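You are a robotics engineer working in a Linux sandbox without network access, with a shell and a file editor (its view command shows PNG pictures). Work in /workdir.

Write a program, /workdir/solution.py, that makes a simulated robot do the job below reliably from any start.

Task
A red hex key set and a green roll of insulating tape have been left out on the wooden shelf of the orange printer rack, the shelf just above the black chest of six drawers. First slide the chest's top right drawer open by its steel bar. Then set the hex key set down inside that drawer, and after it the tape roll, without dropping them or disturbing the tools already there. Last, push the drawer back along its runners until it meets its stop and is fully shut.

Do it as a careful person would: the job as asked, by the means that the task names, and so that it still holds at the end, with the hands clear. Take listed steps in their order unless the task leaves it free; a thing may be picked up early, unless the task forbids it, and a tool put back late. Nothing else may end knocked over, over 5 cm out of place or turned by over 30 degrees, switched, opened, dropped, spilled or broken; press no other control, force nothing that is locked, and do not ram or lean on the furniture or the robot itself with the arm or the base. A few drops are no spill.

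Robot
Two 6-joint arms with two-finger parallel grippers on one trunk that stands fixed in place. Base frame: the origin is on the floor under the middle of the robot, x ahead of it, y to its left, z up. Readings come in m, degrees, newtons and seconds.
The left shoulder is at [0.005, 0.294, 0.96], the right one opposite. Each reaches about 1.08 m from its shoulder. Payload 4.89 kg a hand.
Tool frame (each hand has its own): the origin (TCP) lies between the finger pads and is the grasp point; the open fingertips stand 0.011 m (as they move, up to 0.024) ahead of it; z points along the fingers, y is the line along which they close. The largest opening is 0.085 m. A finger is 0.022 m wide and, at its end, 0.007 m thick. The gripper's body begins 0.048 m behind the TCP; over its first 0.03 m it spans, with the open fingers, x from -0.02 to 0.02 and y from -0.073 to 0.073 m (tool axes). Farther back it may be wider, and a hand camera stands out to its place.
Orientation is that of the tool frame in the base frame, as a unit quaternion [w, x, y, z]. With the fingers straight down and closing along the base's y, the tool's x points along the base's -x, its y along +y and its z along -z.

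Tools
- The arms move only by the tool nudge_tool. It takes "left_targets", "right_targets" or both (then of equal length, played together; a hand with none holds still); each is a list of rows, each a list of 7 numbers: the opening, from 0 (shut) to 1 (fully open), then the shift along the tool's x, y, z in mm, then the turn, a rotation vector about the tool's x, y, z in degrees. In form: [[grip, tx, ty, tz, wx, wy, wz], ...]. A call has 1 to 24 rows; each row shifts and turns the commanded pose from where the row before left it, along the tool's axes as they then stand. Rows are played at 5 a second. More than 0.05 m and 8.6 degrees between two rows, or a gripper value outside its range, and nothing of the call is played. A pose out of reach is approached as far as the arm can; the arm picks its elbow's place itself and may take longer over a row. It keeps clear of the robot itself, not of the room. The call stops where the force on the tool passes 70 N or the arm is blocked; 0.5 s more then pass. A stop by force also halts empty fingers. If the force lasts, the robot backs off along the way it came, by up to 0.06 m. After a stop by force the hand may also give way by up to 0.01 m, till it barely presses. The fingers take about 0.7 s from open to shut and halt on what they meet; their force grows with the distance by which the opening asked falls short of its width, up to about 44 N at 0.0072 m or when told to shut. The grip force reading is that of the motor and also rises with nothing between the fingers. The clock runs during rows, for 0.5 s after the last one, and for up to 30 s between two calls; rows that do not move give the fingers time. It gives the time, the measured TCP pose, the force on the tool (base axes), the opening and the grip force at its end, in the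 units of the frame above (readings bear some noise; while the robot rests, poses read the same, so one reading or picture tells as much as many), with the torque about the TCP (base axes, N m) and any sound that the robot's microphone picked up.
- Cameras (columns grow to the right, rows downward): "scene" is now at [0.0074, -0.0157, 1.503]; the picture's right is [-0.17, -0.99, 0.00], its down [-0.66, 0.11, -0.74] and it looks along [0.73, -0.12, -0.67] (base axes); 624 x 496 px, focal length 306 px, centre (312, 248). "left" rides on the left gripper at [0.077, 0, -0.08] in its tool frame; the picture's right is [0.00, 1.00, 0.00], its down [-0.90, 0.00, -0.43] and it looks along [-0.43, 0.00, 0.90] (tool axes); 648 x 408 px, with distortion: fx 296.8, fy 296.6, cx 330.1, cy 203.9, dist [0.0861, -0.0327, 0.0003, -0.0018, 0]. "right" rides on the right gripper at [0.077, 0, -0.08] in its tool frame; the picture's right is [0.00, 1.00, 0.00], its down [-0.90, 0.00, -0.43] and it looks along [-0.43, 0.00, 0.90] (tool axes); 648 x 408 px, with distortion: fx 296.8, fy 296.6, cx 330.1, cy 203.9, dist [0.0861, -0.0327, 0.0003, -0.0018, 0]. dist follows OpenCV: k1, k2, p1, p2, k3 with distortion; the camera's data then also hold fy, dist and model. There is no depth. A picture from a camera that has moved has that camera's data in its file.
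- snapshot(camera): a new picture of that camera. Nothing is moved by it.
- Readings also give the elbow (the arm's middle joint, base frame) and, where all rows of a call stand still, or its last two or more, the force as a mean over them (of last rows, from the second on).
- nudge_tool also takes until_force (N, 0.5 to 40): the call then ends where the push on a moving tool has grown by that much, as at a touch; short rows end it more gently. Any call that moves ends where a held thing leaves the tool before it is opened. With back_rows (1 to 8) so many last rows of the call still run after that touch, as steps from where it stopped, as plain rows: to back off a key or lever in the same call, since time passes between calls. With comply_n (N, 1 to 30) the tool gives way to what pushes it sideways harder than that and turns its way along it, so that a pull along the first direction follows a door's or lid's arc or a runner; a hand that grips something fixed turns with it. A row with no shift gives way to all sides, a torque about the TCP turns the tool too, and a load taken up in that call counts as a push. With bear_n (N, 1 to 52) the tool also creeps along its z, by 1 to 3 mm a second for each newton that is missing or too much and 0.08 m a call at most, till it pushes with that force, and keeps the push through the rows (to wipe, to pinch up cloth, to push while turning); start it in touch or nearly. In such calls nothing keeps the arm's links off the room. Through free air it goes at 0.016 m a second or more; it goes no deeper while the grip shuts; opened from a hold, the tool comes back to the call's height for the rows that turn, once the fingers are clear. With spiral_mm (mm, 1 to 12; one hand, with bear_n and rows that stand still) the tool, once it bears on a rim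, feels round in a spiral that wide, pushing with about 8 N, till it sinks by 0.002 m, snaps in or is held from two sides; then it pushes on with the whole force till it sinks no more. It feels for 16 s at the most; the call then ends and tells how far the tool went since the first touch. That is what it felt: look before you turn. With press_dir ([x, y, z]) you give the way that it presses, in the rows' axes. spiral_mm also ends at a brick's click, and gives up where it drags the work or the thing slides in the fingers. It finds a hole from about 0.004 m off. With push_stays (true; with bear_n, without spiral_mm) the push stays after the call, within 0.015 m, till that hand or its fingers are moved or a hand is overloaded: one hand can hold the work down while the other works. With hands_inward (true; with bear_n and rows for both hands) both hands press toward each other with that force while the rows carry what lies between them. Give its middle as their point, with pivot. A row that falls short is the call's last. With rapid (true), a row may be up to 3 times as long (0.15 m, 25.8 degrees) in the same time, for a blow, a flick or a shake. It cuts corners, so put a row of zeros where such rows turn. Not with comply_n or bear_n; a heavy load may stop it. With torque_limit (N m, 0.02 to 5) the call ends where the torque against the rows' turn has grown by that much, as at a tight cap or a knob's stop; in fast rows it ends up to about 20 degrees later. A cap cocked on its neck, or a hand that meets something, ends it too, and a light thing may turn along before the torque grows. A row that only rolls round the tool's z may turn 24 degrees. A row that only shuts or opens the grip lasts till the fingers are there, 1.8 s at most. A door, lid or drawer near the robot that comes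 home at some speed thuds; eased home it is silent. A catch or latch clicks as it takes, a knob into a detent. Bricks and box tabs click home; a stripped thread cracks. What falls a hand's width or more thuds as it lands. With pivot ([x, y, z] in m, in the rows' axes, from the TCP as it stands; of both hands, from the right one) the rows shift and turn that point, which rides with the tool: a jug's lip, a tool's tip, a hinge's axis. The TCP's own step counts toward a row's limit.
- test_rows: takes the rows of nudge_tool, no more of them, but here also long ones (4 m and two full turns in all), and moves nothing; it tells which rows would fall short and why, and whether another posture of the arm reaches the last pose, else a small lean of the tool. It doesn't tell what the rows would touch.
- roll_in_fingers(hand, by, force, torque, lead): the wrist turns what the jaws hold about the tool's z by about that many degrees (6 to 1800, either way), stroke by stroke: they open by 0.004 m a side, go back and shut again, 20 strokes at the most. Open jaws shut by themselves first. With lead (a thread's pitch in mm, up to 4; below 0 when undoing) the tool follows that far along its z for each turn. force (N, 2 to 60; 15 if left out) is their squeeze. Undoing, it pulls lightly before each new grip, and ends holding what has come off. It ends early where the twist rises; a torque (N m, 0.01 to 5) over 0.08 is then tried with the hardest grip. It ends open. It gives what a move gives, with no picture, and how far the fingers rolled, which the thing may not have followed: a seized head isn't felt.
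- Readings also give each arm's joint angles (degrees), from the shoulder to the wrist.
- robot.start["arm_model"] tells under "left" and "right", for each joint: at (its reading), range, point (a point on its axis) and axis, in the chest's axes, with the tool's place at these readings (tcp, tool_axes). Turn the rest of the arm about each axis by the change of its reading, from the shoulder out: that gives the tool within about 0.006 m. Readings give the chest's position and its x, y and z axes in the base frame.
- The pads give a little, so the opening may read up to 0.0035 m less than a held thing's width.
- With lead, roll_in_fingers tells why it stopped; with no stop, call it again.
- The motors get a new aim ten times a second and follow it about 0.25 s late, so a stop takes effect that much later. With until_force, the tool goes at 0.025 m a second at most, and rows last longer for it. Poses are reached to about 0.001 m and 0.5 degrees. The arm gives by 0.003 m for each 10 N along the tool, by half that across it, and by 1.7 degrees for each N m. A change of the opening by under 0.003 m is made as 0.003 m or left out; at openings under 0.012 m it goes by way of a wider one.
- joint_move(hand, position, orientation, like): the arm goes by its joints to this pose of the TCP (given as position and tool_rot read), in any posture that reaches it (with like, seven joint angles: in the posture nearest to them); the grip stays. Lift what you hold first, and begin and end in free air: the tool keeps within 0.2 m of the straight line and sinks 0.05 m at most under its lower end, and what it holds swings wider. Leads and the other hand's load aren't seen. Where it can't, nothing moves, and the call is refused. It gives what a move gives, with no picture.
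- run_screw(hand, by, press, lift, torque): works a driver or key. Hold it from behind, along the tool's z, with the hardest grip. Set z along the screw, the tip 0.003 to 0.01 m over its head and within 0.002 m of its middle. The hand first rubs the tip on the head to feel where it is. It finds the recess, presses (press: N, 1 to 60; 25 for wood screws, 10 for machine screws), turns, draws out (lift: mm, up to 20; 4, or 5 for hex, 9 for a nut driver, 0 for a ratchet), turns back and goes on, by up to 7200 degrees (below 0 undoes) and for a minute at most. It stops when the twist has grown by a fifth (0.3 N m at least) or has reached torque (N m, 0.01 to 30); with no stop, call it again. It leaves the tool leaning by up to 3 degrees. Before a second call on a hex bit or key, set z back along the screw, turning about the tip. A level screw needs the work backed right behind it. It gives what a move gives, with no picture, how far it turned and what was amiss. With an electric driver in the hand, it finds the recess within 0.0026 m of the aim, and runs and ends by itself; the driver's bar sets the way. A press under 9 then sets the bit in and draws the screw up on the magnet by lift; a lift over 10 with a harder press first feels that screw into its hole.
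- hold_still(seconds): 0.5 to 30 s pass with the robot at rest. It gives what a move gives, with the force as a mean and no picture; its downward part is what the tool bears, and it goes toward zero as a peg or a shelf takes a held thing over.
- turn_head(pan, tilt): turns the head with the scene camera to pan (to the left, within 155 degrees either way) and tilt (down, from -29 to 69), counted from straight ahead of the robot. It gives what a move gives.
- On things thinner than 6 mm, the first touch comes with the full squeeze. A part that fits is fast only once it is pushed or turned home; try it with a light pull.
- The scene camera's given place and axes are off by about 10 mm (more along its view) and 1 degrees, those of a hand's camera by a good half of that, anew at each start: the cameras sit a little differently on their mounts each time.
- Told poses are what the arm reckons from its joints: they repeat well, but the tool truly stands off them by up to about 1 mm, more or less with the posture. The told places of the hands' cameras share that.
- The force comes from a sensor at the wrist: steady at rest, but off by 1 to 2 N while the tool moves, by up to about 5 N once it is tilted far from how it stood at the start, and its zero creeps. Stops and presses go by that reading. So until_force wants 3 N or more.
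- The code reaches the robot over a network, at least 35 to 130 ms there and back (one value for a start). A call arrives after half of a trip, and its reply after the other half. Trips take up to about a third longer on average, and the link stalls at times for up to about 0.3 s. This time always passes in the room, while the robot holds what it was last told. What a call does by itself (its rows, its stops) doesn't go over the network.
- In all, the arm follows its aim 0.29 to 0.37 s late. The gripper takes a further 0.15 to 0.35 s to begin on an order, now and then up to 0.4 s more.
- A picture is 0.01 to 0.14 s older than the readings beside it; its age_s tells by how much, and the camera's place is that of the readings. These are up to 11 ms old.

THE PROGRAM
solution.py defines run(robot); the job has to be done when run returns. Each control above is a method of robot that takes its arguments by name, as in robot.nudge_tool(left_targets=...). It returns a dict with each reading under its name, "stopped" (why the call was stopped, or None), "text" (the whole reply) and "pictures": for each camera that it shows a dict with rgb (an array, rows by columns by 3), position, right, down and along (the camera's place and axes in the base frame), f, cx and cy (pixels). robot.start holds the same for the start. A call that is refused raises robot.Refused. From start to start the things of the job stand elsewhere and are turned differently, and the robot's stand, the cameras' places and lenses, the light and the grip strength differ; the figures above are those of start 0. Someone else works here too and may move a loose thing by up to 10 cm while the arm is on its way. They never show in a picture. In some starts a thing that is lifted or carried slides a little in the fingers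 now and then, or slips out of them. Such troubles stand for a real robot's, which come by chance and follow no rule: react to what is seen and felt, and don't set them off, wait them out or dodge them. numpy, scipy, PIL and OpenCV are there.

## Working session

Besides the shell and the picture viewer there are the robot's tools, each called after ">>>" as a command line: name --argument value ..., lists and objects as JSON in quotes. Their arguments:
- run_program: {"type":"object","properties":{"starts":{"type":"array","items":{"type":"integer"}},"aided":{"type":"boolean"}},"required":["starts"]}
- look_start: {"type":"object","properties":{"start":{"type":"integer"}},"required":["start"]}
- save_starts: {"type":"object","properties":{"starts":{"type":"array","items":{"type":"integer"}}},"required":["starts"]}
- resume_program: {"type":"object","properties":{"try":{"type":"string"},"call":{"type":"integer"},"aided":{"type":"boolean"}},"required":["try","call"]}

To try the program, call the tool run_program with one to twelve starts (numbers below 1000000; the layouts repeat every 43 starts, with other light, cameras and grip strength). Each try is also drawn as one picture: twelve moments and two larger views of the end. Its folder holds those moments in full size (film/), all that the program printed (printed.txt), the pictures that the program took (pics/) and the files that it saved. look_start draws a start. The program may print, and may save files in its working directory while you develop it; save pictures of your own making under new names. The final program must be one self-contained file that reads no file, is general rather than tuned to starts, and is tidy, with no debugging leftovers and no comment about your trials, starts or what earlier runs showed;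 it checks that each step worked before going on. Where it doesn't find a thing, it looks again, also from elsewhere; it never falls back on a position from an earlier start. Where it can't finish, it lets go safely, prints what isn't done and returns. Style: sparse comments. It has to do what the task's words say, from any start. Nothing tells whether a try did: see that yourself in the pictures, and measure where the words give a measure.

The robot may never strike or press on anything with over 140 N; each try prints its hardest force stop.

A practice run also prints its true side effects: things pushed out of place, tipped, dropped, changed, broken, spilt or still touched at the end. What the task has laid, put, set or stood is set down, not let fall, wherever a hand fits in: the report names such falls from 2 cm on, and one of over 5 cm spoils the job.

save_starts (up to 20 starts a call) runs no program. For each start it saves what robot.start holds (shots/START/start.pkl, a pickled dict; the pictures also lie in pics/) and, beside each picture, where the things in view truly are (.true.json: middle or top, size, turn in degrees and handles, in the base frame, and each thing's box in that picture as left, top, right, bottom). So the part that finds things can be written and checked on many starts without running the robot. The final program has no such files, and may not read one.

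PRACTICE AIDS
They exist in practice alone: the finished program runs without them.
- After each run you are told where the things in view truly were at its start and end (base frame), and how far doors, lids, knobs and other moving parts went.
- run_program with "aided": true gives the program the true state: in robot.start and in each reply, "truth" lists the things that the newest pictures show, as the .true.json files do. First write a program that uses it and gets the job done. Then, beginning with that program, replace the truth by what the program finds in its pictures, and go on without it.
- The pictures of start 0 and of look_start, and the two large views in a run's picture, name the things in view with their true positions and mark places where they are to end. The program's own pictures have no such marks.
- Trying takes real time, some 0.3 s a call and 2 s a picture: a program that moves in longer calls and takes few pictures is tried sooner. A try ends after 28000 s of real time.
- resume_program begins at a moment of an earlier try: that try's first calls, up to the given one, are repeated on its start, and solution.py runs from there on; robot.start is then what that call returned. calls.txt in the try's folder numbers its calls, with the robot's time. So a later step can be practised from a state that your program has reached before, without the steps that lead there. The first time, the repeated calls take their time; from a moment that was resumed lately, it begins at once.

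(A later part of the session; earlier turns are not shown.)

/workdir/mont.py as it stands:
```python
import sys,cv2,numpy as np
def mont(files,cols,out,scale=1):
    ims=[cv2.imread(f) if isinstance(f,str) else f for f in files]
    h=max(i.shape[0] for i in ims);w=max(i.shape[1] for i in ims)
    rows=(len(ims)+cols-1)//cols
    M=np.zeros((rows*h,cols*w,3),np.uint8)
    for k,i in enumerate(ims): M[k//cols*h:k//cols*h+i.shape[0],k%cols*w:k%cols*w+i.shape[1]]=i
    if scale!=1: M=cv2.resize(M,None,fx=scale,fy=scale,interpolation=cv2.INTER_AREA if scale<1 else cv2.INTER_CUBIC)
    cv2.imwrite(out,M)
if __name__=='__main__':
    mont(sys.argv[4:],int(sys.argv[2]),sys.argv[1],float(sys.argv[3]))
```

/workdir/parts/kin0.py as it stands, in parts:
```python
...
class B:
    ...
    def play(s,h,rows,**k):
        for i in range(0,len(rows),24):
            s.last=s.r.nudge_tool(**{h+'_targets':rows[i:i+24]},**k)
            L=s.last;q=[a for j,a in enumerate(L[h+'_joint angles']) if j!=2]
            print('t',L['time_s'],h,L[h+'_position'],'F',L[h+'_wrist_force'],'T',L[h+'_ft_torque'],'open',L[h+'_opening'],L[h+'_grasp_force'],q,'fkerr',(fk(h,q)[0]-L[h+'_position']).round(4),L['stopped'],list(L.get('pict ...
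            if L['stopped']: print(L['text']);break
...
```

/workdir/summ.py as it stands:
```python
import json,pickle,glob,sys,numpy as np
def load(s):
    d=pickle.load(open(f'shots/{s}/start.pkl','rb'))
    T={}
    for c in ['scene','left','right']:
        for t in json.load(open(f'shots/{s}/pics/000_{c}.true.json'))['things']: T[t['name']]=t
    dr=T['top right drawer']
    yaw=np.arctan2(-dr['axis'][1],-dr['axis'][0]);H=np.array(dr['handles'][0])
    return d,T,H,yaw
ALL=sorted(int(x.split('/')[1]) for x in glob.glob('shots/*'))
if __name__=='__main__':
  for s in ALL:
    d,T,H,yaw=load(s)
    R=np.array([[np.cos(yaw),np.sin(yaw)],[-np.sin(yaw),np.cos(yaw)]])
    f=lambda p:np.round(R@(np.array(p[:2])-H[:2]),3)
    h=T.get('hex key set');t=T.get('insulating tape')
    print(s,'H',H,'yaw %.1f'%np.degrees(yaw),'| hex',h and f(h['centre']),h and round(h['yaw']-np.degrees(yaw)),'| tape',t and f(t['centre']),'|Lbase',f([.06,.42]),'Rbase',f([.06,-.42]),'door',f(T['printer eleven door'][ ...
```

View /workdir/v/a.png

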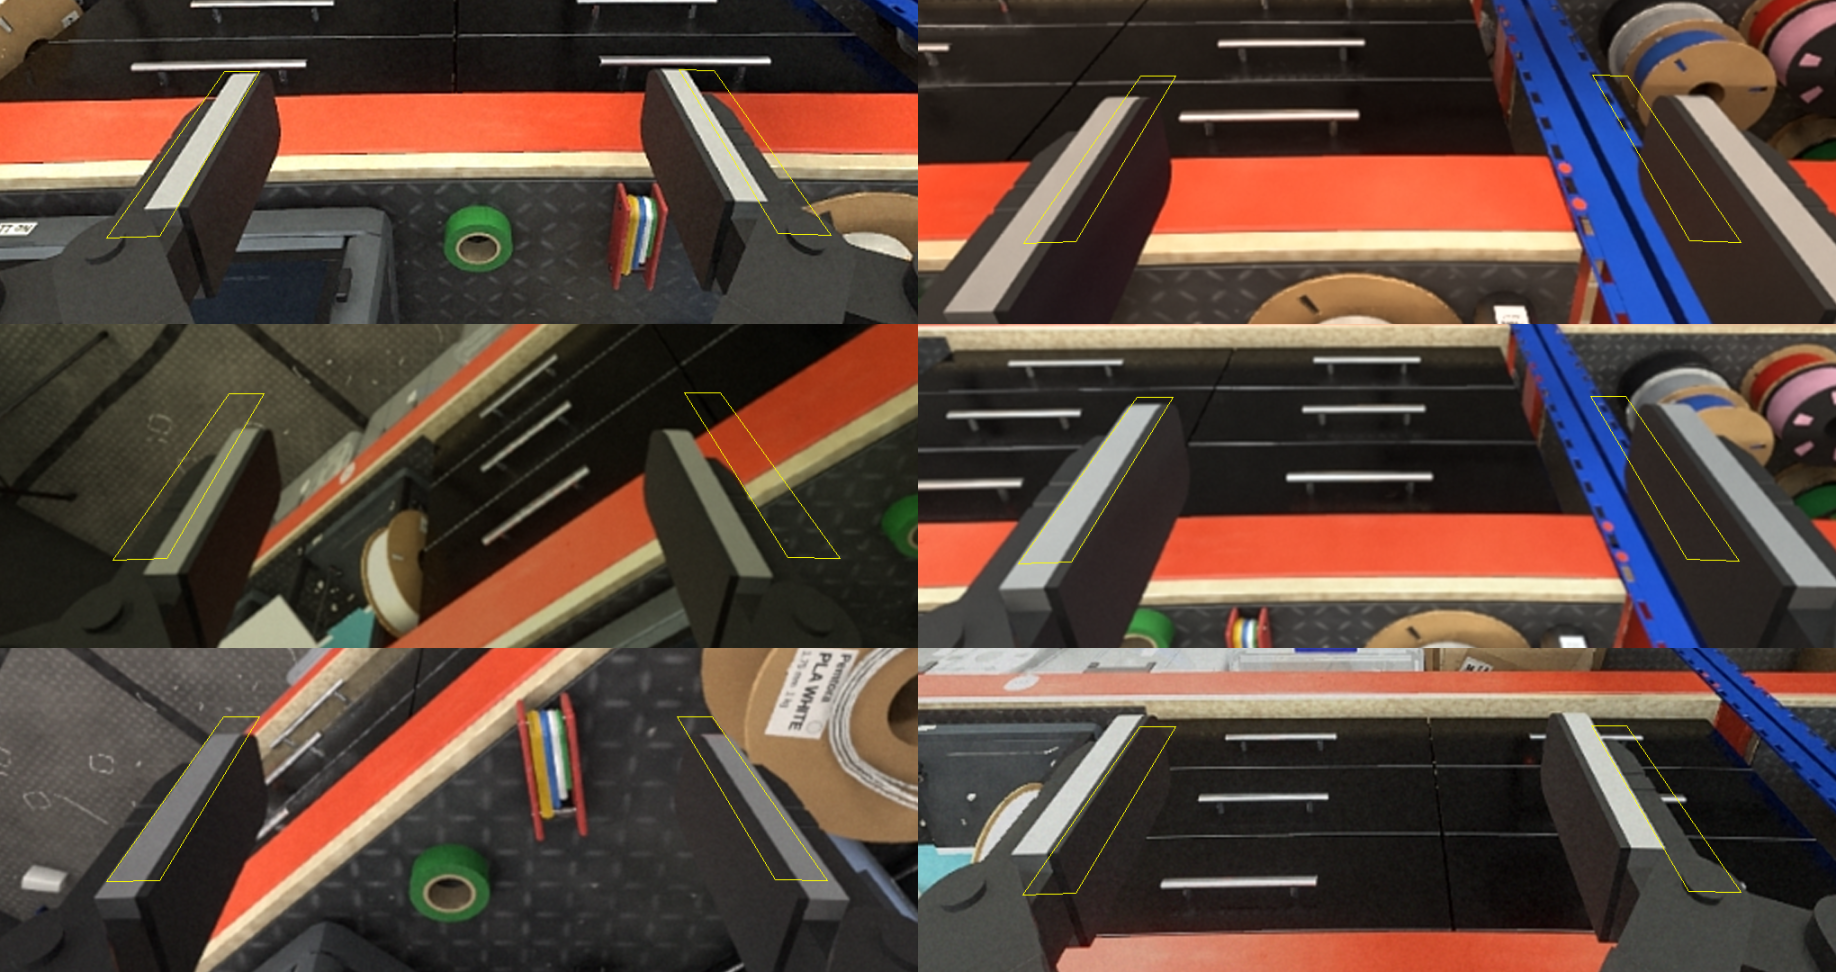

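```bash
cd /workdir; cat > parts/p0_head.py <<'E'
"""Open the top right drawer, put the hex key set and the tape roll in it, and shut it.

Planning is done in the rack's frame: the origin is on the floor under the middle of
the shut drawer's bar, x points into the rack, y to the left and z up.
"""
import itertools

import cv2
import numpy as np
from scipy.optimize import minimize
from scipy.spatial.transform import Rotation

X, Y, Z = np.eye(3)
HANDS = ("left", "right")


class Trouble(Exception):
    """A step could not be done."""


def pose(position=(0, 0, 0), rotation=np.eye(3)):
    out = np.eye(4)
    out[:3, :3], out[:3, 3] = rotation, position
    return out


def turn(axis, degrees):
    return Rotation.from_rotvec(axis * np.radians(degrees)).as_matrix()


def shifted(frame, by):
    return pose(by) @ frame


def apply(frame, points):
    return points @ frame[:3, :3].T + frame[:3, 3]


def grid(*axes):
    return np.stack(np.meshgrid(*axes, indexing="ij"), -1).reshape(-1, len(axes))


def gap_between(a, b):
    """Distance in m and angle in degrees between two poses."""
    angle = Rotation.from_matrix(a[:3, :3].T @ b[:3, :3]).magnitude()
    return np.linalg.norm(a[:3, 3] - b[:3, 3]), np.degrees(angle)


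def between(poses, step=0.02, angle=6.0):
    """The straight path through the poses, cut into short steps."""
    out = [poses[0]]
    for a, b in zip(poses, poses[1:]):
        length, swing = gap_between(a, b)
        count = int(max(1, np.ceil(length / step), np.ceil(swing / angle)))
        spin = Rotation.from_matrix(a[:3, :3].T @ b[:3, :3]).as_rotvec()
        part = np.arange(1, count + 1)[:, None] / count
        turns = a[:3, :3] @ Rotation.from_rotvec(part * spin).as_matrix()
        out += [pose(p, r) for p, r in zip(a[:3, 3] + part * (b - a)[:3, 3], turns)]
    return np.array(out)


def climb(score, guess, steps):
    """The local maximum of score near guess."""
    simplex = guess + np.vstack([np.zeros(len(guess)), np.diag(steps)])
    found = minimize(lambda v: -score(v), guess, method="Nelder-Mead",
                     options={"initial_simplex": simplex, "xatol": 1e-4, "fatol": 1e-4, "maxfev": 400})
    return found.x, -found.fun


E
cat > parts/p3_view.py <<'E'
# ---------------------------------------------------------------- pictures

class View:
    """A picture and its camera; frame is the camera's pose (right, down, along)."""

    def __init__(self, picture, frame):
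        self.picture, self.frame = picture, frame
        self.rgb = np.asarray(picture["rgb"], np.float32)

    def pixels(self, points):
        p = self.picture
        q = (points - self.frame[:3, 3]) @ self.frame[:3, :3]
        depth = np.maximum(q[..., 2], 1e-6)
        x, y = q[..., 0] / depth, q[..., 1] / depth
        r = np.minimum(x * x + y * y, 2.2)
        k1, k2, p1, p2, k3 = p.get("dist", np.zeros(5))
        gain = 1 + k1 * r + k2 * r ** 2 + k3 * r ** 3
        x, y = np.clip(x, -3, 3), np.clip(y, -3, 3)
        u = p["f"] * (x * gain + 2 * p1 * x * y + p2 * (r + 2 * x * x)) + p["cx"]
        v = p.get("fy", p["f"]) * (y * gain + p1 * (r + 2 * y * y) + 2 * p2 * x * y) + p["cy"]
        return np.where(q[..., 2:] > 0.01, np.stack([u, v], -1) - 0.5, -1e3)

    def sample(self, image, points):
        """The image's values where the points show, and which of them are in the picture."""
        uv = self.pixels(points)
        height, width = image.shape[:2]
        seen = (uv >= 0).all(-1) & (uv[..., 0] < width - 1) & (uv[..., 1] < height - 1)
        flat = np.zeros((-(-seen.size // 1024) * 1024, 2), np.float32)
        flat[:seen.size] = uv.reshape(-1, 2)
        values = cv2.remap(image, flat.reshape(-1, 1024, 2), None, cv2.INTER_LINEAR)
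        return values.reshape(len(flat), -1)[:seen.size].reshape(seen.shape + image.shape[2:]), seen


def told_frame(picture):
    axes = np.column_stack([picture[k] for k in ("right", "down", "along")])
    return pose(picture["position"], Rotation.from_matrix(axes).as_matrix())


def tool_pose(readings, hand):
    w, x, y, z = readings[hand + "_tool_rot"]
    return pose(readings[hand + "_position"], Rotation.from_quat([x, y, z, w]).as_matrix())


STRIP = [0.011, 0.0437, 0.0498, -0.0255, 0.011]


def strip_edges(gap):
    """Point pairs just inside and outside the light strips on the open fingers (tool frame)."""
    x, inner, outer, root, tip = STRIP
    along, across = np.linspace(root + 0.002, tip - 0.002, 12), np.linspace(inner + 0.001, outer - 0.001, 5)
    edges = ([(x, inner, z, 0, -1, 0) for z in along] + [(x, y, root, 0, 0, -1) for y in across]
             + [(x, outer, z, 0, 1, 0) for z in along] + [(x, y, tip, 0, 0, 1) for y in across])
    edges = np.vstack([edges, np.array(edges) * [1, -1, 1, 1, -1, 1]])
    on_finger = np.tile(np.arange(34) < 17, 2)
    return edges[:, :3] - gap * edges[:, 3:], edges[:, :3] + gap * edges[:, 3:], on_finger


def calibrate(picture, tool):
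    """The correction to a hand camera's told frame, from where its own fingers show."""
    told = np.linalg.inv(tool) @ told_frame(picture)
    view = View(picture, told)

    def contrast(image, shifts, gap):
        inside, outside, on_finger = strip_edges(gap)
        a, b = (view.sample(image, p - shifts[:, None])[0] for p in (inside, outside))
        step = np.where(on_finger, np.tanh(1.5 * (a - b).min(-1)), 0.7 * np.tanh(1.5 * np.abs(a - b).max(-1)))
        patchy = np.abs(a - np.median(a, axis=1, keepdims=True)).max(-1)
        return (step - np.tanh(patchy)).mean(1)

    bright = np.log(view.rgb + 20)
    span = np.arange(-0.016, 0.0161, 0.0016)
    shifts = grid(span, span, 1.6 * span) @ told[:3, :3].T
    scores = contrast(cv2.GaussianBlur(bright, (0, 0), 1.5), shifts, 0.002)
    sharp = cv2.GaussianBlur(bright, (0, 0), 0.8)
    fits = []
    for shift in shifts[np.argsort(-scores)[:4]]:
        for gap in (0.0012, 0.0005):
            shift, score = climb(lambda v: contrast(sharp, v[None], gap)[0], shift, [gap] * 3)
        fits.append((score, shift))
    score, shift = max(fits, key=lambda f: f[0])
    return pose(shift @ told[:3, :3]), score


E
cat > t_cal.py <<'E'
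import time
exec(open('parts/p0_head.py').read());exec(open('parts/p3_view.py').read())
from summ import load,ALL
from mont import mont
res=[];ims=[]
t0=time.time()
for s in ALL:
    d,T,H,yaw=load(s)
    for c in HANDS:
        p=d['pictures'][c];tool=tool_pose(d,c);C,sc=calibrate(p,tool)
        res.append([s,c=='left',*(C[:3,3]*1000),sc])
        v=View(p,np.linalg.inv(tool)@told_frame(p)@C);im=cv2.resize(p['rgb'][...,::-1],None,fx=2,fy=2,interpolation=cv2.INTER_CUBIC)
        for u in v.pixels(strip_edges(0)[0]): cv2.circle(im,tuple(np.int32(u*2+1).tolist()),1,(0,255,255),-1)
        ims.append((sc,im[440:816,140:1160]))
res=np.array(res);np.set_printoptions(suppress=True,precision=2,linewidth=200)
print(time.time()-t0,'mean',res.mean(0),'std',res.std(0));print(res[np.argsort(res[:,-1])[:10]])
ims.sort(key=lambda a:a[0]);mont([i for _,i in ims[:6]+ims[-2:]],2,'v/a.png',.8)
E
python3 t_cal.py
```

```text
47.200262784957886 mean [22.98  0.5  -0.08 -0.56  1.34  0.31] std [14.23  0.5   3.03  3.48  7.6   0.06]
[[  7.     1.     3.53  -6.84  10.94   0.14]
 [ 58.     1.    -1.18   5.02   1.12   0.18]
 [ 32.     0.    -1.58   1.87 -13.06   0.19]
 [  9.     0.    -3.69   1.28   3.43   0.19]
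 [  2.     0.     1.43   3.15   7.93   0.2 ]
 [ 58.     0.     6.95  -0.78   2.92   0.22]
 [ 34.     1.    -3.68  -0.47   0.53   0.22]
 [ 15.     1.    -2.92  -1.61   8.67   0.22]
 [  8.     0.    -5.13  -5.84  -4.89   0.22]
 [  5.     0.    -0.4   -1.3    7.97   0.23]]
```

View /workdir/v/a.png

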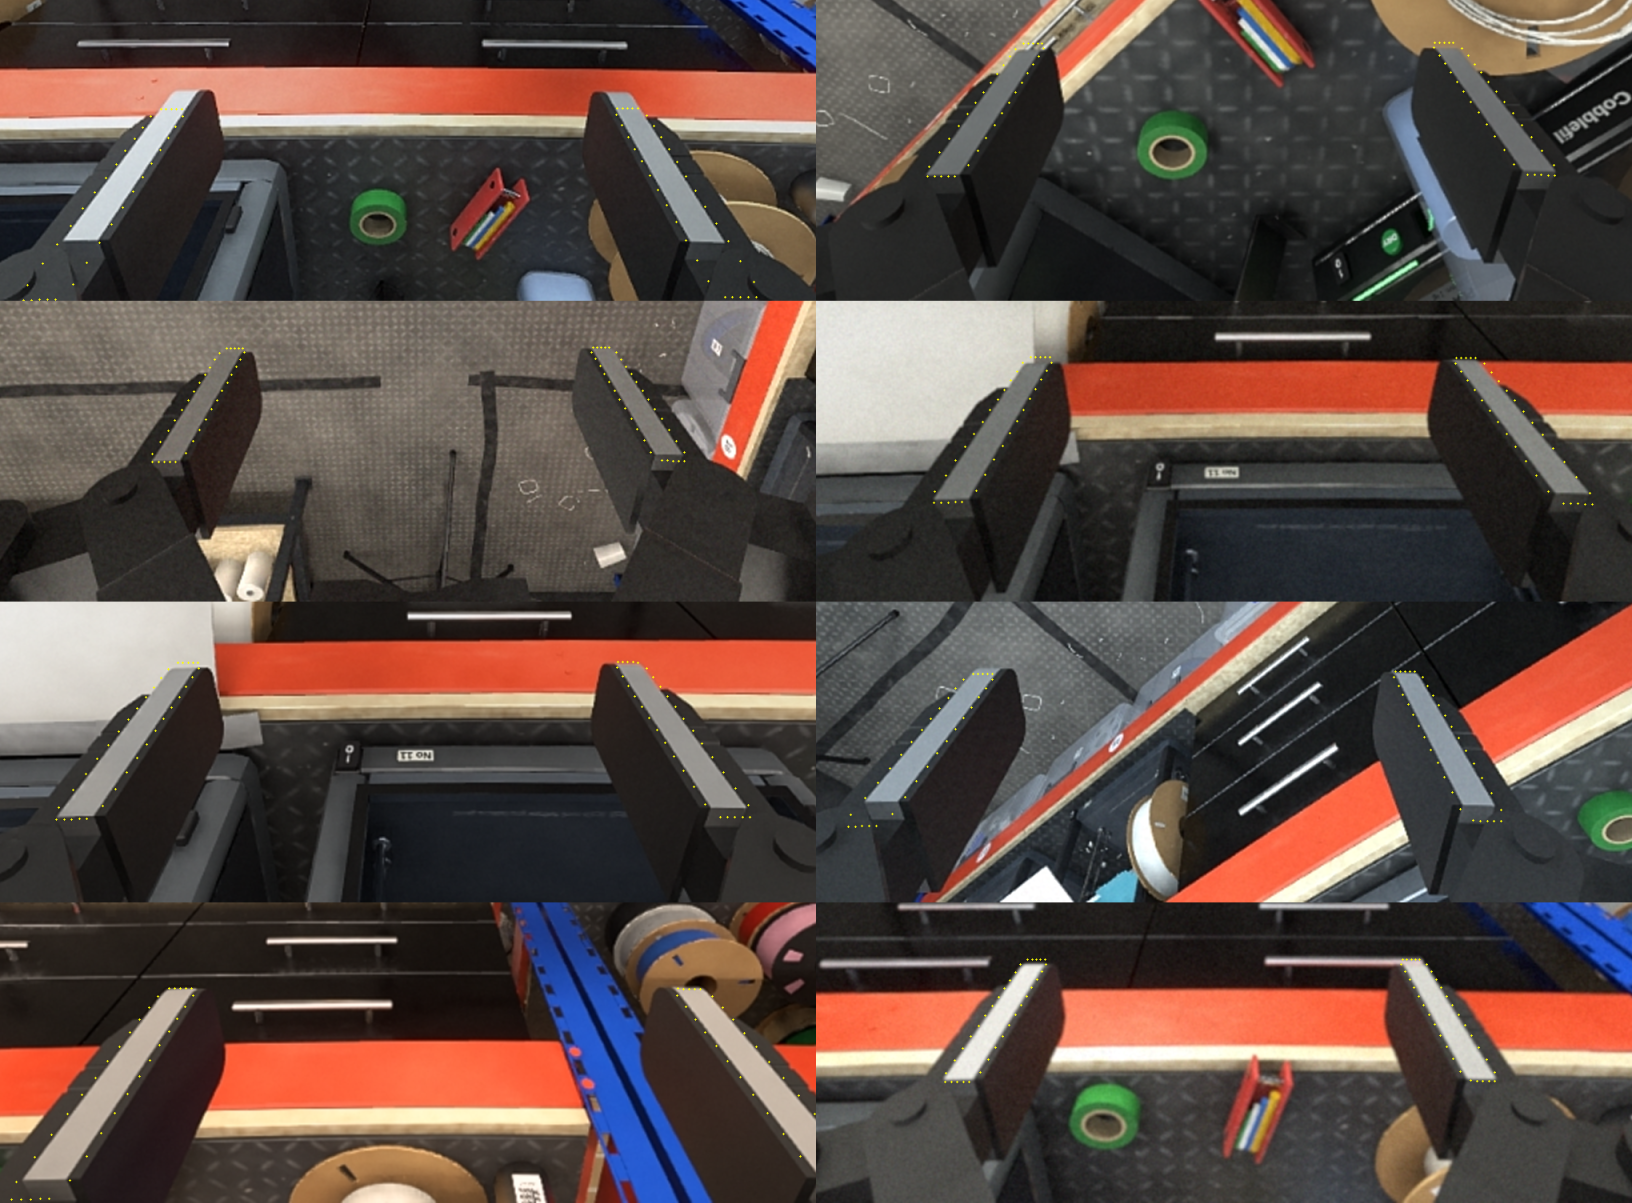

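```bash
cd /workdir; cat > t_cal2.py <<'E'
exec(open('parts/p0_head.py').read());exec(open('parts/p3_view.py').read())
from summ import load,ALL
np.set_printoptions(suppress=True,precision=4,linewidth=200)
D=[]
STRIP[:]=[0.011,0.0440,0.0492,-0.024,0.0095]
for s in ALL[::2]:
    d,T,H,yaw=load(s)
    for c in HANDS:
        p=d['pictures'][c];tool=tool_pose(d,c);C,sc=calibrate(p,tool)
        told=np.linalg.inv(tool)@told_frame(p);v=View(p,told)
        D.append([v,cv2.GaussianBlur(np.log(v.rgb+20),(0,0),.8),told[:3,:3]@C[:3,3],sc])
def sc(v,im,sh,gap=.0004):
    i,o,f=strip_edges(gap);a,b=(v.sample(im,p-sh)[0] for p in (i,o))
    return np.where(f,np.tanh(1.5*(a-b).min(-1)),.7*np.tanh(1.5*np.abs(a-b).max(-1))).mean()
R=[]
for v,im,sh,s0 in D:
    base=list(STRIP)
    def f(x):
        STRIP[:]=[.011,x[3],x[4],x[5],base[4]];return sc(v,im,x[:3])
    x=np.r_[sh,base[1:4]]
    for k in range(3): x,s=climb(f,x,[.0005]*6)
    STRIP[:]=base;R.append([*x,s0,s])
R=np.array(R);print(np.median(R,0),R.mean(0),R.std(0),np.percentile(R,[25,75],axis=0),sep='\n')
E
python3 t_cal2.py
```

```text
[ 0.0001 -0.0001  0.001   0.0438  0.049  -0.0246  0.5599  0.585 ]
[ 0.0004  0.0001  0.001   0.0438  0.049  -0.0246  0.5569  0.5877]
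[0.0039 0.0029 0.0067 0.0003 0.0003 0.0004 0.0625 0.0615]
[[-0.0017 -0.0015 -0.0026  0.0437  0.0488 -0.0249  0.517   0.5552]
 [ 0.0025  0.002   0.0054  0.0439  0.0492 -0.0244  0.5994  0.6414]]
```

```bash
cd /workdir; sed -i 's/^STRIP = .*/STRIP = (0.011, 0.0438, 0.0490, -0.0246, 0.0095)/' parts/p3_view.py; python3 t_cal.py
cat > parts/p1_kin.py <<'E'
# ---------------------------------------------------------------- arms and room

SIDE = {"left": 1, "right": -1}
UPPER_ARM, FOREARM, WRIST_SIDE, WRIST_LINK, TOOL_LENGTH = 0.425, 0.3922, 0.1338, 0.0999, 0.2419
JOINT_LOW = np.radians([-165, -90, 12, -61, 14, -168])
JOINT_HIGH = np.radians([165, 107, 158, 268, 166, 168])
FULL_OPENING = 0.085

SHELF_Z, BAR_Z, FLOOR_Z, FRONT_X = 0.945, 0.762, 0.682, 0.028
BAR_HALF, BAR_WIDTH, COLUMN_Y, DRAWER_PITCH = 0.09, 0.012, 0.535, 0.148
INNER_X, INNER_Y, TRAVEL = 0.048, 0.225, 0.33

# Boxes as x, y and z ranges.
STAND = np.array([[(-0.16, 0.20), (-0.58, 0.58), (0.72, 0.80)],
                  [(-0.16, 0.16), (-0.16, 0.16), (0.00, 0.80)],
                  [(-0.16, 0.06), (-0.09, 0.09), (0.80, 1.60)]])
ROOM = np.array([[(-0.022, 1), (-3, 3), (0.845, SHELF_Z)],      # beam and shelf
                 [(FRONT_X, 1), (-3, 3), (0, 0.85)],            # chest
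                 [(-0.008, 1), (0.43, 0.64), (0, 0.77)],        # its other bars
                 [(-0.008, 1), (-0.1, 0.1), (0, 0.63)],
                 [(-0.050, 1), (-3, -0.28), (0, 0.85)],         # printers below
                 [(-0.210, 1), (-3, -0.235), (0.86, 0.96)],     # foam aprons
                 [(0.003, 1), (-3, 0.228), (0.94, 1.8)],        # printers above
                 [(-0.020, 1), (-3, -0.11), (0.94, 1.8)],
                 [(-0.035, 1), (0.83, 0.95), (0, 3)],           # upright
                 [(-0.022, 1), (-3, 3), (1.68, 3)],             # upper shelf
                 [(0.000, 1), (0.95, 3), (0.3, 1.3)],           # next bay
                 [(0.060, 0.152), (0.556, 0.76), (0.94, 1.012)],  # spool
                 [(0.030, 0.182), (0.572, 0.76), (0.94, 1.012)],
                 [(0.005, 0.207), (0.598, 0.76), (0.94, 1.052)],
                 [(0.022, 0.080), (0.755, 0.83), (0.94, 1.23)],   # spray can
                 [(0.190, 1), (0.465, 0.58), (0.94, 1.25)],     # bottle
                 [(0.215, 1), (0.220, 0.35), (0.94, 1.16)],     # brace
                 [(0.280, 1), (0.220, 0.85), (0.94, 1.30)],     # dryer
                 [(0.500, 1), (-3, 3), (0, 3)]], float)


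def drawer_boxes(out):
    """The drawer's bar, front, sides and floor when it stands out so far."""
    boxes = np.array([[(-0.007, FRONT_X), (-0.092, 0.092), (0.755, 0.769)],
                      [(FRONT_X, INNER_X), (-0.268, 0.268), (0.64, 0.794)],
                      [(FRONT_X, 0.4), (INNER_Y, 0.255), (0.66, 0.78)],
                      [(FRONT_X, 0.4), (-0.255, -INNER_Y), (0.66, 0.78)],
                      [(FRONT_X, 0.4), (-0.255, 0.255), (0.66, FLOOR_Z)]])
    boxes[:, 0] -= out
    return boxes


def tip_reach(opening):
    """How far the fingertips stand ahead of the TCP."""
    return 0.011 + 0.0572 * (np.sqrt(1 - ((opening / 2 - 0.005) / 0.0572) ** 2) - 0.755)


def shoulder(hand):
    return np.array([0.06, 0.42 * SIDE[hand], 0.96])


def arm_plane(heading):
    ahead = np.stack([np.cos(heading), np.sin(heading), 0 * heading], -1)
    return ahead, np.cross(Z, ahead)


def forward(hand, joints):
    """Tool poses (base frame) and the arm's corner points for rows of joint angles."""
    side = SIDE[hand]
    q = np.atleast_2d(joints).T[..., None]
    ahead, left = arm_plane(-side * q[0, :, 0])
    inward = -side * left

    def leaning(angle):
        return np.sin(angle) * ahead + np.cos(angle) * Z

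    elbow = shoulder(hand) + UPPER_ARM * leaning(q[1])
    wrist = elbow + FOREARM * leaning(q[1] + q[2])
    link = leaning(q[1] + q[2] - q[3] + np.pi / 2)
    z = np.cos(q[4]) * inward - np.sin(q[4]) * leaning(q[1] + q[2] - q[3])
    x = -np.cos(q[5]) * link + side * np.sin(q[5]) * np.cross(z, link)
    tools = np.tile(np.eye(4), (len(z), 1, 1))
    tools[:, :3] = np.stack([x, np.cross(z, x), z,
                             wrist + WRIST_SIDE * inward + WRIST_LINK * link + TOOL_LENGTH * z], -1)
    return tools, (elbow, wrist, inward, link)


def inverse(hand, tools):
    """Joint angles in the starting posture for tool poses (base frame); NaN where out of reach."""
    side = SIDE[hand]
    x, z = tools[:, :3, 0], tools[:, :3, 2]
    centre = tools[:, :3, 3] - TOOL_LENGTH * z - shoulder(hand)
    radius = np.hypot(centre[:, 0], centre[:, 1])
    heading = np.arctan2(centre[:, 1], centre[:, 0]) + side * np.arcsin(WRIST_SIDE / np.maximum(radius, 0.14))
    ahead, left = arm_plane(heading)
    pitch = np.arctan2(-(z * ahead).sum(1), -z[:, 2])
    link = np.cos(pitch)[:, None] * ahead - np.sin(pitch)[:, None] * Z
    wrist = centre - WRIST_LINK * link
    out, up = (wrist * ahead).sum(1), wrist[:, 2]
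    q3 = np.arccos(np.clip((out ** 2 + up ** 2 - UPPER_ARM ** 2 - FOREARM ** 2) / (2 * UPPER_ARM * FOREARM), -1, 1))
    q2 = np.arctan2(out, up) - np.arctan2(FOREARM * np.sin(q3), UPPER_ARM + FOREARM * np.cos(q3))
    q4 = (q2 + q3 - pitch + 1.3) % (2 * np.pi) - 1.3
    q5 = np.arccos(np.clip(-side * (left * z).sum(1), -1, 1))
    q6 = np.arctan2(side * (x * np.cross(z, link)).sum(1), -(x * link).sum(1))
    joints = np.stack([-side * heading, q2, q3, q4, q5, q6], -1)
    joints[(joints < JOINT_LOW).any(1) | (joints > JOINT_HIGH).any(1) | (radius < 0.2)] = np.nan
    return joints


def hand_balls(opening, tips):
    """Balls (x, y, z, radius) round the wrist and gripper in the tool frame."""
    half = opening / 2
    balls = [(0, 0, -0.265, 0.05), (0, 0, -0.225, 0.05), (0, 0, -0.18, 0.045), (0, 0, -0.14, 0.044),
             (0, 0, -0.10, 0.043), (0.083, 0, -0.093, 0.026), (0.055, 0, -0.11, 0.02), (-0.045, 0, -0.11, 0.025)]
    for sign in (1, -1):
        balls += [(0, sign * (0.042 + 0.22 * half), -0.068, 0.024), (0, sign * (half + 0.014), -0.038, 0.018)]
        if tips:
            balls.append((0, sign * (half + 0.004), tip_reach(opening) - 0.012, 0.012))
    return np.array(balls)


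def arm_balls(hand, joints, opening=FULL_OPENING, tips=True):
    """Centres and radii of balls that cover the arm (base frame), from the shoulder out."""
    tools, (elbow, wrist, inward, link) = forward(hand, joints)
    root = shoulder(hand) + 0 * elbow
    balls = [(root, 0.08), (root - 0.1 * Z, 0.08)]
    balls += [(root + t * (elbow - root) + 0.138 * inward, r)
              for t, r in zip(np.linspace(0, 1, 7), (0.08, 0.062, 0.06, 0.06, 0.06, 0.062, 0.08))]
    balls += [(elbow + t * (wrist - elbow) + 0.007 * inward, r)
              for t, r in zip(np.linspace(0, 1, 8), (0.072, 0.06, 0.05, 0.047, 0.047, 0.047, 0.05, 0.06))]
    balls += [(wrist + a * inward + b * link, 0.05) for a, b in ((0.07, 0), (0.134, -0.025), (0.134, 0.04))]
    own = hand_balls(opening, tips)
    carried = np.einsum("nij,kj->nki", tools[:, :3, :3], own[:, :3]) + tools[:, None, :3, 3]
    return (np.concatenate([np.stack([c for c, _ in balls], 1), carried], 1),
            np.r_[[r for _, r in balls], own[:, 3]])


def box_gap(centres, radii, boxes):
    gap = np.full(len(centres), np.inf)
    for low, high in boxes.transpose(0, 2, 1):
        outside = np.maximum(np.maximum(low - centres, centres - high), 0)
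        gap = np.minimum(gap, (np.sqrt((outside ** 2).sum(-1)) - radii).min(1))
    return gap


def ball_gap(a, radii_a, b, radii_b):
    square = (a ** 2).sum(-1)[:, :, None] + (b ** 2).sum(-1)[:, None] - 2 * a @ b.transpose(0, 2, 1)
    return (np.sqrt(np.maximum(square, 0)) - radii_a[:, None] - radii_b).min((1, 2))


class Planner:
    """Reach and clearance of one arm. site is the rack's pose in the base frame."""

    def __init__(self, hand, site, boxes, other=None):
        self.hand, self.site, self.boxes, self.other = hand, site, boxes, other

    def joints(self, tools):
        return inverse(self.hand, self.site @ np.reshape(tools, (-1, 4, 4)))

    def tools(self, joints):
        return np.linalg.inv(self.site) @ forward(self.hand, joints)[0]

    def clearance(self, joints, opening=FULL_OPENING, tips=True):
        joints = np.atleast_2d(joints)
        gap = np.full(len(joints), -1.0)
        reached = np.flatnonzero(~np.isnan(joints[:, 0]))
        for rows in np.array_split(reached, len(reached) // 2000 + 1) if len(reached) else ():
            c, r = arm_balls(self.hand, joints[rows], opening, tips)
            gaps = [box_gap(apply(np.linalg.inv(self.site), c[:, 3:]), r[3:], self.boxes),
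                    box_gap(c[:, 4:], r[4:], STAND),
                    ball_gap(c[:, 22:], r[22:], c[:, :16], r[:16]) + 0.01,
                    ball_gap(c[:, 13:22], r[13:22], c[:, :6], r[:6])]
            if self.other is not None:
                gaps.append(ball_gap(c, r + 0.02, *self.other))
            gap[rows] = np.min(gaps, 0)
        return gap

    def along(self, paths, opening=FULL_OPENING, tips=True):
        """The least clearance on each of several tool paths of equal length."""
        paths = np.asarray(paths)
        joints = self.joints(paths).reshape(len(paths), -1, 6)
        jumps = np.abs(np.diff(joints, axis=1)).max((1, 2), initial=0)
        joints[np.isnan(joints).any((1, 2)) | (jumps > 0.8)] = np.nan
        return self.clearance(joints.reshape(-1, 6), opening, tips).reshape(len(paths), -1).min(1)

    def route(self, start, goal, opening=FULL_OPENING):
        """Joint angles in short steps through free air, by way of up to two points."""
        def line(a, b):
            return np.linspace(a, b, int(np.abs(a - b).max() / 0.035) + 2)

        def length(*points):
            return np.linalg.norm(np.diff(points, axis=0) * [2, 2, 1.5, 0.7, 0.7, 0.3], axis=1).sum()

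        ends = [(q, self.clearance(q, opening)[0] - 0.002) for q in (start, goal)]
        rng = np.random.default_rng(0)
        for margin in (0.05, 0.03, 0.015):
            def free(a, b):
                path = line(a, b)
                needed = [gap + 0.04 * np.abs(path - q).max(1) for q, gap in ends]
                return (self.clearance(path, opening) >= np.minimum(margin, np.min(needed, 0))).all()

            if free(start, goal):
                return line(start, goal)
            vias = (start + rng.uniform(-0.1, 1.1, (500, 1)) * (goal - start)
                    + rng.normal(size=(500, 6)) * rng.uniform(0.05, 0.6, (500, 1)))
            vias = np.clip(vias, JOINT_LOW, JOINT_HIGH)
            vias = vias[(self.clearance(vias, opening) > margin) & ~np.isnan(self.joints(self.tools(vias))[:, 0])]
            outward, homeward = [], []
            for via in sorted(vias, key=lambda v: length(start, v, goal))[:150]:
                first, last = free(start, via), free(via, goal)
                if first and last:
                    return np.vstack([line(start, via), line(via, goal)[1:]])
                outward += [via] * first
                homeward += [via] * last
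            for a, b in sorted(itertools.product(outward, homeward), key=lambda v: length(start, *v, goal))[:150]:
                if free(a, b):
                    return np.vstack([line(start, a), line(a, b)[1:], line(b, goal)[1:]])
        return None


E
sed -i 's/outward += \[via\] \* first/outward += [via] if first else []/; s/homeward += \[via\] \* last/homeward += [via] if last else []/' parts/p1_kin.py
cat > t_kin.py <<'E'
import time
for f in ('p0_head','p1_kin','p3_view'): exec(open(f'parts/{f}.py').read())
from summ import load,ALL
np.set_printoptions(suppress=True,precision=3,linewidth=200)
def jr(d,h): return np.radians(np.delete(d[h+'_joint angles'],2))
G=np.array([[0,0,1.],[1,0,0],[0,1,0]])
def bar(out,yaw,pitch,flip,back=0):
    R=turn(Y,pitch)@turn(Z,yaw)@G@turn(Z,180*flip);return pose(np.array([-out,0,BAR_Z])-back*R[:,2],R)
seen=set()
for s in ALL:
    d,T,H,yaw=load(s);site=pose(H*[1,1,0],turn(Z,np.degrees(yaw)))
    key=tuple(np.round(site[:2].ravel()*40))
    if key in seen: continue
    seen.add(key);o=''
    for h in HANDS:
        P=Planner(h,site,ROOM);q=jr(d,h)
        assert np.abs(inverse(h,forward(h,q)[0])-q).max()<1e-6
        assert np.abs(forward(h,q)[0][0]-tool_pose(d,h)).max()<.02
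        o+=' | %s start %.3f'%(h,P.clearance(q)[0])
        C=list(itertools.product(range(-45,46,15),(0,8),(0,1)))
        one=P.along([[bar(0,*c,b) for b in (.12,.08,.04)]+[bar(x,*c) for x in np.linspace(0,.31,10)]+[bar(.31,*c,.05)] for c in C],.04,False)
        o+=' one %.3f %s'%(one.max(),C[one.argmax()])
        a=P.along([[bar(0,*c,b) for b in (.12,.08,.04)]+[bar(x,*c) for x in np.linspace(0,.08,4)] for c in C],.04,False)
        best=(-1,)
        for pt in (20,35,50):
            b=P.along([[bar(x,c[0],pt,c[2]) for x in np.linspace(.08,.31,8)]+[bar(.31,c[0],pt,c[2],.05)] for c in C],.04,False)
            m=np.minimum(a,b);best=max(best,(round(m.max(),3),C[m.argmax()],pt))
        o+=' two %s'%(best,)
    print(s,H[:2],round(np.degrees(yaw)),o.replace('np.float64',''))
E
python3 t_kin.py
```

```text
39.53833556175232 mean [22.98  0.5  -0.09 -0.24  1.75  0.56] std [14.23  0.5   3.01  3.35  7.25  0.07]
[[ 32.     1.     4.1   -0.6    0.93   0.41]
 [ 34.     1.    -3.68  -0.18   0.99   0.42]
 [ 32.     0.    -1.59   2.26 -12.67   0.42]
 [ 18.     1.     0.01  -4.22   3.83   0.44]
 [  9.     0.    -3.66   1.81   3.41   0.44]
 [ 39.     0.    -1.76  -4.16   1.49   0.46]
 [ 58.     0.     6.84   0.08   2.06   0.46]
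 [ 14.     1.    -1.87   5.54  -0.58   0.46]
 [ 58.     1.    -1.17   5.02   2.1    0.46]
 [ 25.     0.    -3.53   4.18   8.38   0.47]]
0 [ 0.769 -0.194] 0  | left start 0.118 one -0.012 (-45, 8, 0) two ((0.021), (-45, 0, 1), 50) | right start 0.107 one -1.000 (-45, 0, 0) two ((0.024), (-15, 0, 0), 50)
1 [ 0.769 -0.295] 0  | left start 0.109 one -0.012 (-45, 8, 0) two ((0.016), (-45, 0, 1), 50) | right start 0.112 one -1.000 (-45, 0, 0) two ((0.017), (-15, 8, 0), 50)
3 [ 0.819 -0.695] 0  | left start 0.086 one -1.000 (-45, 0, 0) two ((-1.0), (-45, 0, 0), 50) | right start -0.020 one -1.000 (-45, 0, 0) two ((0.034), (0, 0, 0), 50)
4 [ 0.719 -0.244] 0  | left start 0.119 one -0.050 (-45, 0, 0) two ((-0.015), (-45, 0, 0), 50) | right start 0.097 one -1.000 (-45, 0, 0) two ((0.022), (-15, 8, 0), 50)
6 [ 0.819 -0.245] 0  | left start 0.119 one 0.021 (-45, 0, 1) two ((0.021), (-45, 0, 1), 50) | right start 0.111 one -0.026 (-30, 8, 1) two ((0.033), (-15, 0, 0), 50)
7 [ 0.719 -0.145] 0  | left start 0.119 one -0.050 (-30, 8, 0) two ((-0.015), (-30, 0, 0), 50) | right start 0.114 one -1.000 (-45, 0, 0) two ((0.023), (0, 8, 0), 50)
10 [ 0.893 -0.018] 45  | left start 0.103 one 0.003 (-45, 8, 0) two ((0.016), (-30, 8, 0), 50) | right start 0.119 one 0.024 (0, 8, 0) two ((0.034), (0, 0, 0), 50)
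11 [ 0.869 -0.645] 0  | left start 0.092 one -1.000 (-45, 0, 0) two ((-1.0), (-45, 0, 0), 50) | right start 0.049 one -1.000 (-45, 0, 0) two ((0.034), (0, 0, 0), 50)
14 [ 0.819 -0.645] 0  | left start 0.097 one -1.000 (-45, 0, 0) two ((-1.0), (-45, 0, 0), 50) | right start 0.062 one -1.000 (-45, 0, 0) two ((0.034), (0, 0, 0), 50)
15 [ 0.964 -0.089] 45  | left start 0.041 one -1.000 (-45, 0, 0) two ((-1.0), (-45, 0, 0), 50) | right start 0.114 one 0.034 (0, 0, 0) two ((0.034), (0, 0, 0), 50)
17 [0.869 0.005] 0  | left start 0.119 one 0.008 (-15, 8, 0) two ((0.034), (0, 0, 0), 50) | right start 0.121 one 0.008 (15, 8, 0) two ((0.034), (0, 0, 0), 50)
18 [ 0.769 -0.495] 0  | left start 0.084 one -1.000 (-45, 0, 0) two ((-1.0), (-45, 0, 0), 50) | right start -0.003 one -1.000 (-45, 0, 0) two ((0.0), (-45, 0, 0), 50)
19 [ 0.869 -0.194] 0  | left start 0.123 one 0.018 (-30, 8, 0) two ((0.018), (-30, 8, 0), 50) | right start 0.115 one -0.019 (-30, 8, 0) two ((0.034), (0, 0, 0), 50)
22 [0.999 0.088] 45  | left start 0.105 one 0.012 (-45, 8, 1) two ((0.012), (-45, 8, 1), 50) | right start 0.123 one -1.000 (-45, 0, 0) two ((-1.0), (-45, 0, 0), 50)
23 [ 0.964 -0.018] 45  | left start 0.113 one -1.000 (-45, 0, 0) two ((-1.0), (-45, 0, 0), 50) | right start 0.108 one 0.024 (0, 8, 0) two ((0.033), (-15, 0, 0), 50)
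24 [ 0.769 -0.695] 0  | left start 0.119 one -1.000 (-45, 0, 0) two ((-1.0), (-45, 0, 0), 50) | right start 0.009 one -1.000 (-45, 0, 0) two ((0.033), (15, 0, 0), 50)
26 [ 0.869 -0.295] 0  | left start 0.122 one -1.000 (-45, 0, 0) two ((-1.0), (-45, 0, 0), 50) | right start 0.123 one -0.025 (-45, 8, 1) two ((0.034), (0, 0, 0), 50)
27 [ 0.919 -0.245] 0  | left start 0.121 one -1.000 (-45, 0, 0) two ((-1.0), (-45, 0, 0), 50) | right start 0.113 one -0.007 (-30, 8, 0) two ((0.034), (0, 0, 0), 50)
28 [ 0.669 -0.195] 0  | left start 0.123 one -0.050 (-45, 8, 0) two ((-0.037), (-30, 0, 0), 50) | right start 0.053 one -1.000 (-45, 0, 0) two ((0.012), (-15, 8, 0), 50)
32 [0.695 0.869] 90  | left start 0.104 one 0.012 (-45, 8, 1) two ((0.028), (-30, 0, 0), 50) | right start 0.100 one -1.000 (-45, 0, 0) two ((-1.0), (-45, 0, 0), 50)
```

```bash
cd /workdir; cat > t_kin2.py <<'E'
for f in ('p0_head','p1_kin','p3_view'): exec(open(f'parts/{f}.py').read())
from summ import load,ALL
np.set_printoptions(suppress=True,precision=3,linewidth=200)
for s in (3,18,24,11,28):
    d,T,H,yaw=load(s);site=pose(H*[1,1,0],turn(Z,np.degrees(yaw)))
    q=np.radians(np.delete(d['right_joint angles'],2));c,r=arm_balls('right',q)
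    print(s,np.degrees(q),d['right_elbow'],box_gap(apply(np.linalg.inv(site), c[:, 3:]), r[3:], ROOM),[box_gap(c[:, 4:], r[4:], b[None]) for b in STAND],ball_gap(c[:, 22:], r[22:], c[:, :16], r[:16]),ball_gap(c[:, 13:22], r[13:22], c[:, :6], r[:6]))
E
python3 t_kin2.py
```

```text
3 [-40.8 -36.7 110.2  73.4  90.1 -40.9] [-0.1279, -0.2491, 1.301] [0.437] [array([0.214]), array([0.231]), array([-0.02])] [0.1] [0.175]
18 [-35.8 -34.7 110.9  76.4  90.1 -35.9] [-0.132, -0.2731, 1.3089] [0.37] [array([0.216]), array([0.234]), array([-0.003])] [0.103] [0.173]
24 [-32.6 -33.1 111.   78.1  90.2 -32.9] [-0.132, -0.2888, 1.3161] [0.359] [array([0.219]), array([0.237]), array([0.009])] [0.105] [0.173]
11 [-42.6 -20.2 105.1  84.9  90.  -42.7] [-0.044, -0.315, 1.359] [0.398] [array([0.233]), array([0.259]), array([0.049])] [0.11] [0.189]
28 [ 0.2 -3.  89.8 86.9 90.   0.3] [0.038, -0.413, 1.3841] [0.053] [array([0.241]), array([0.265]), array([0.112])] [0.114] [0.229]
```

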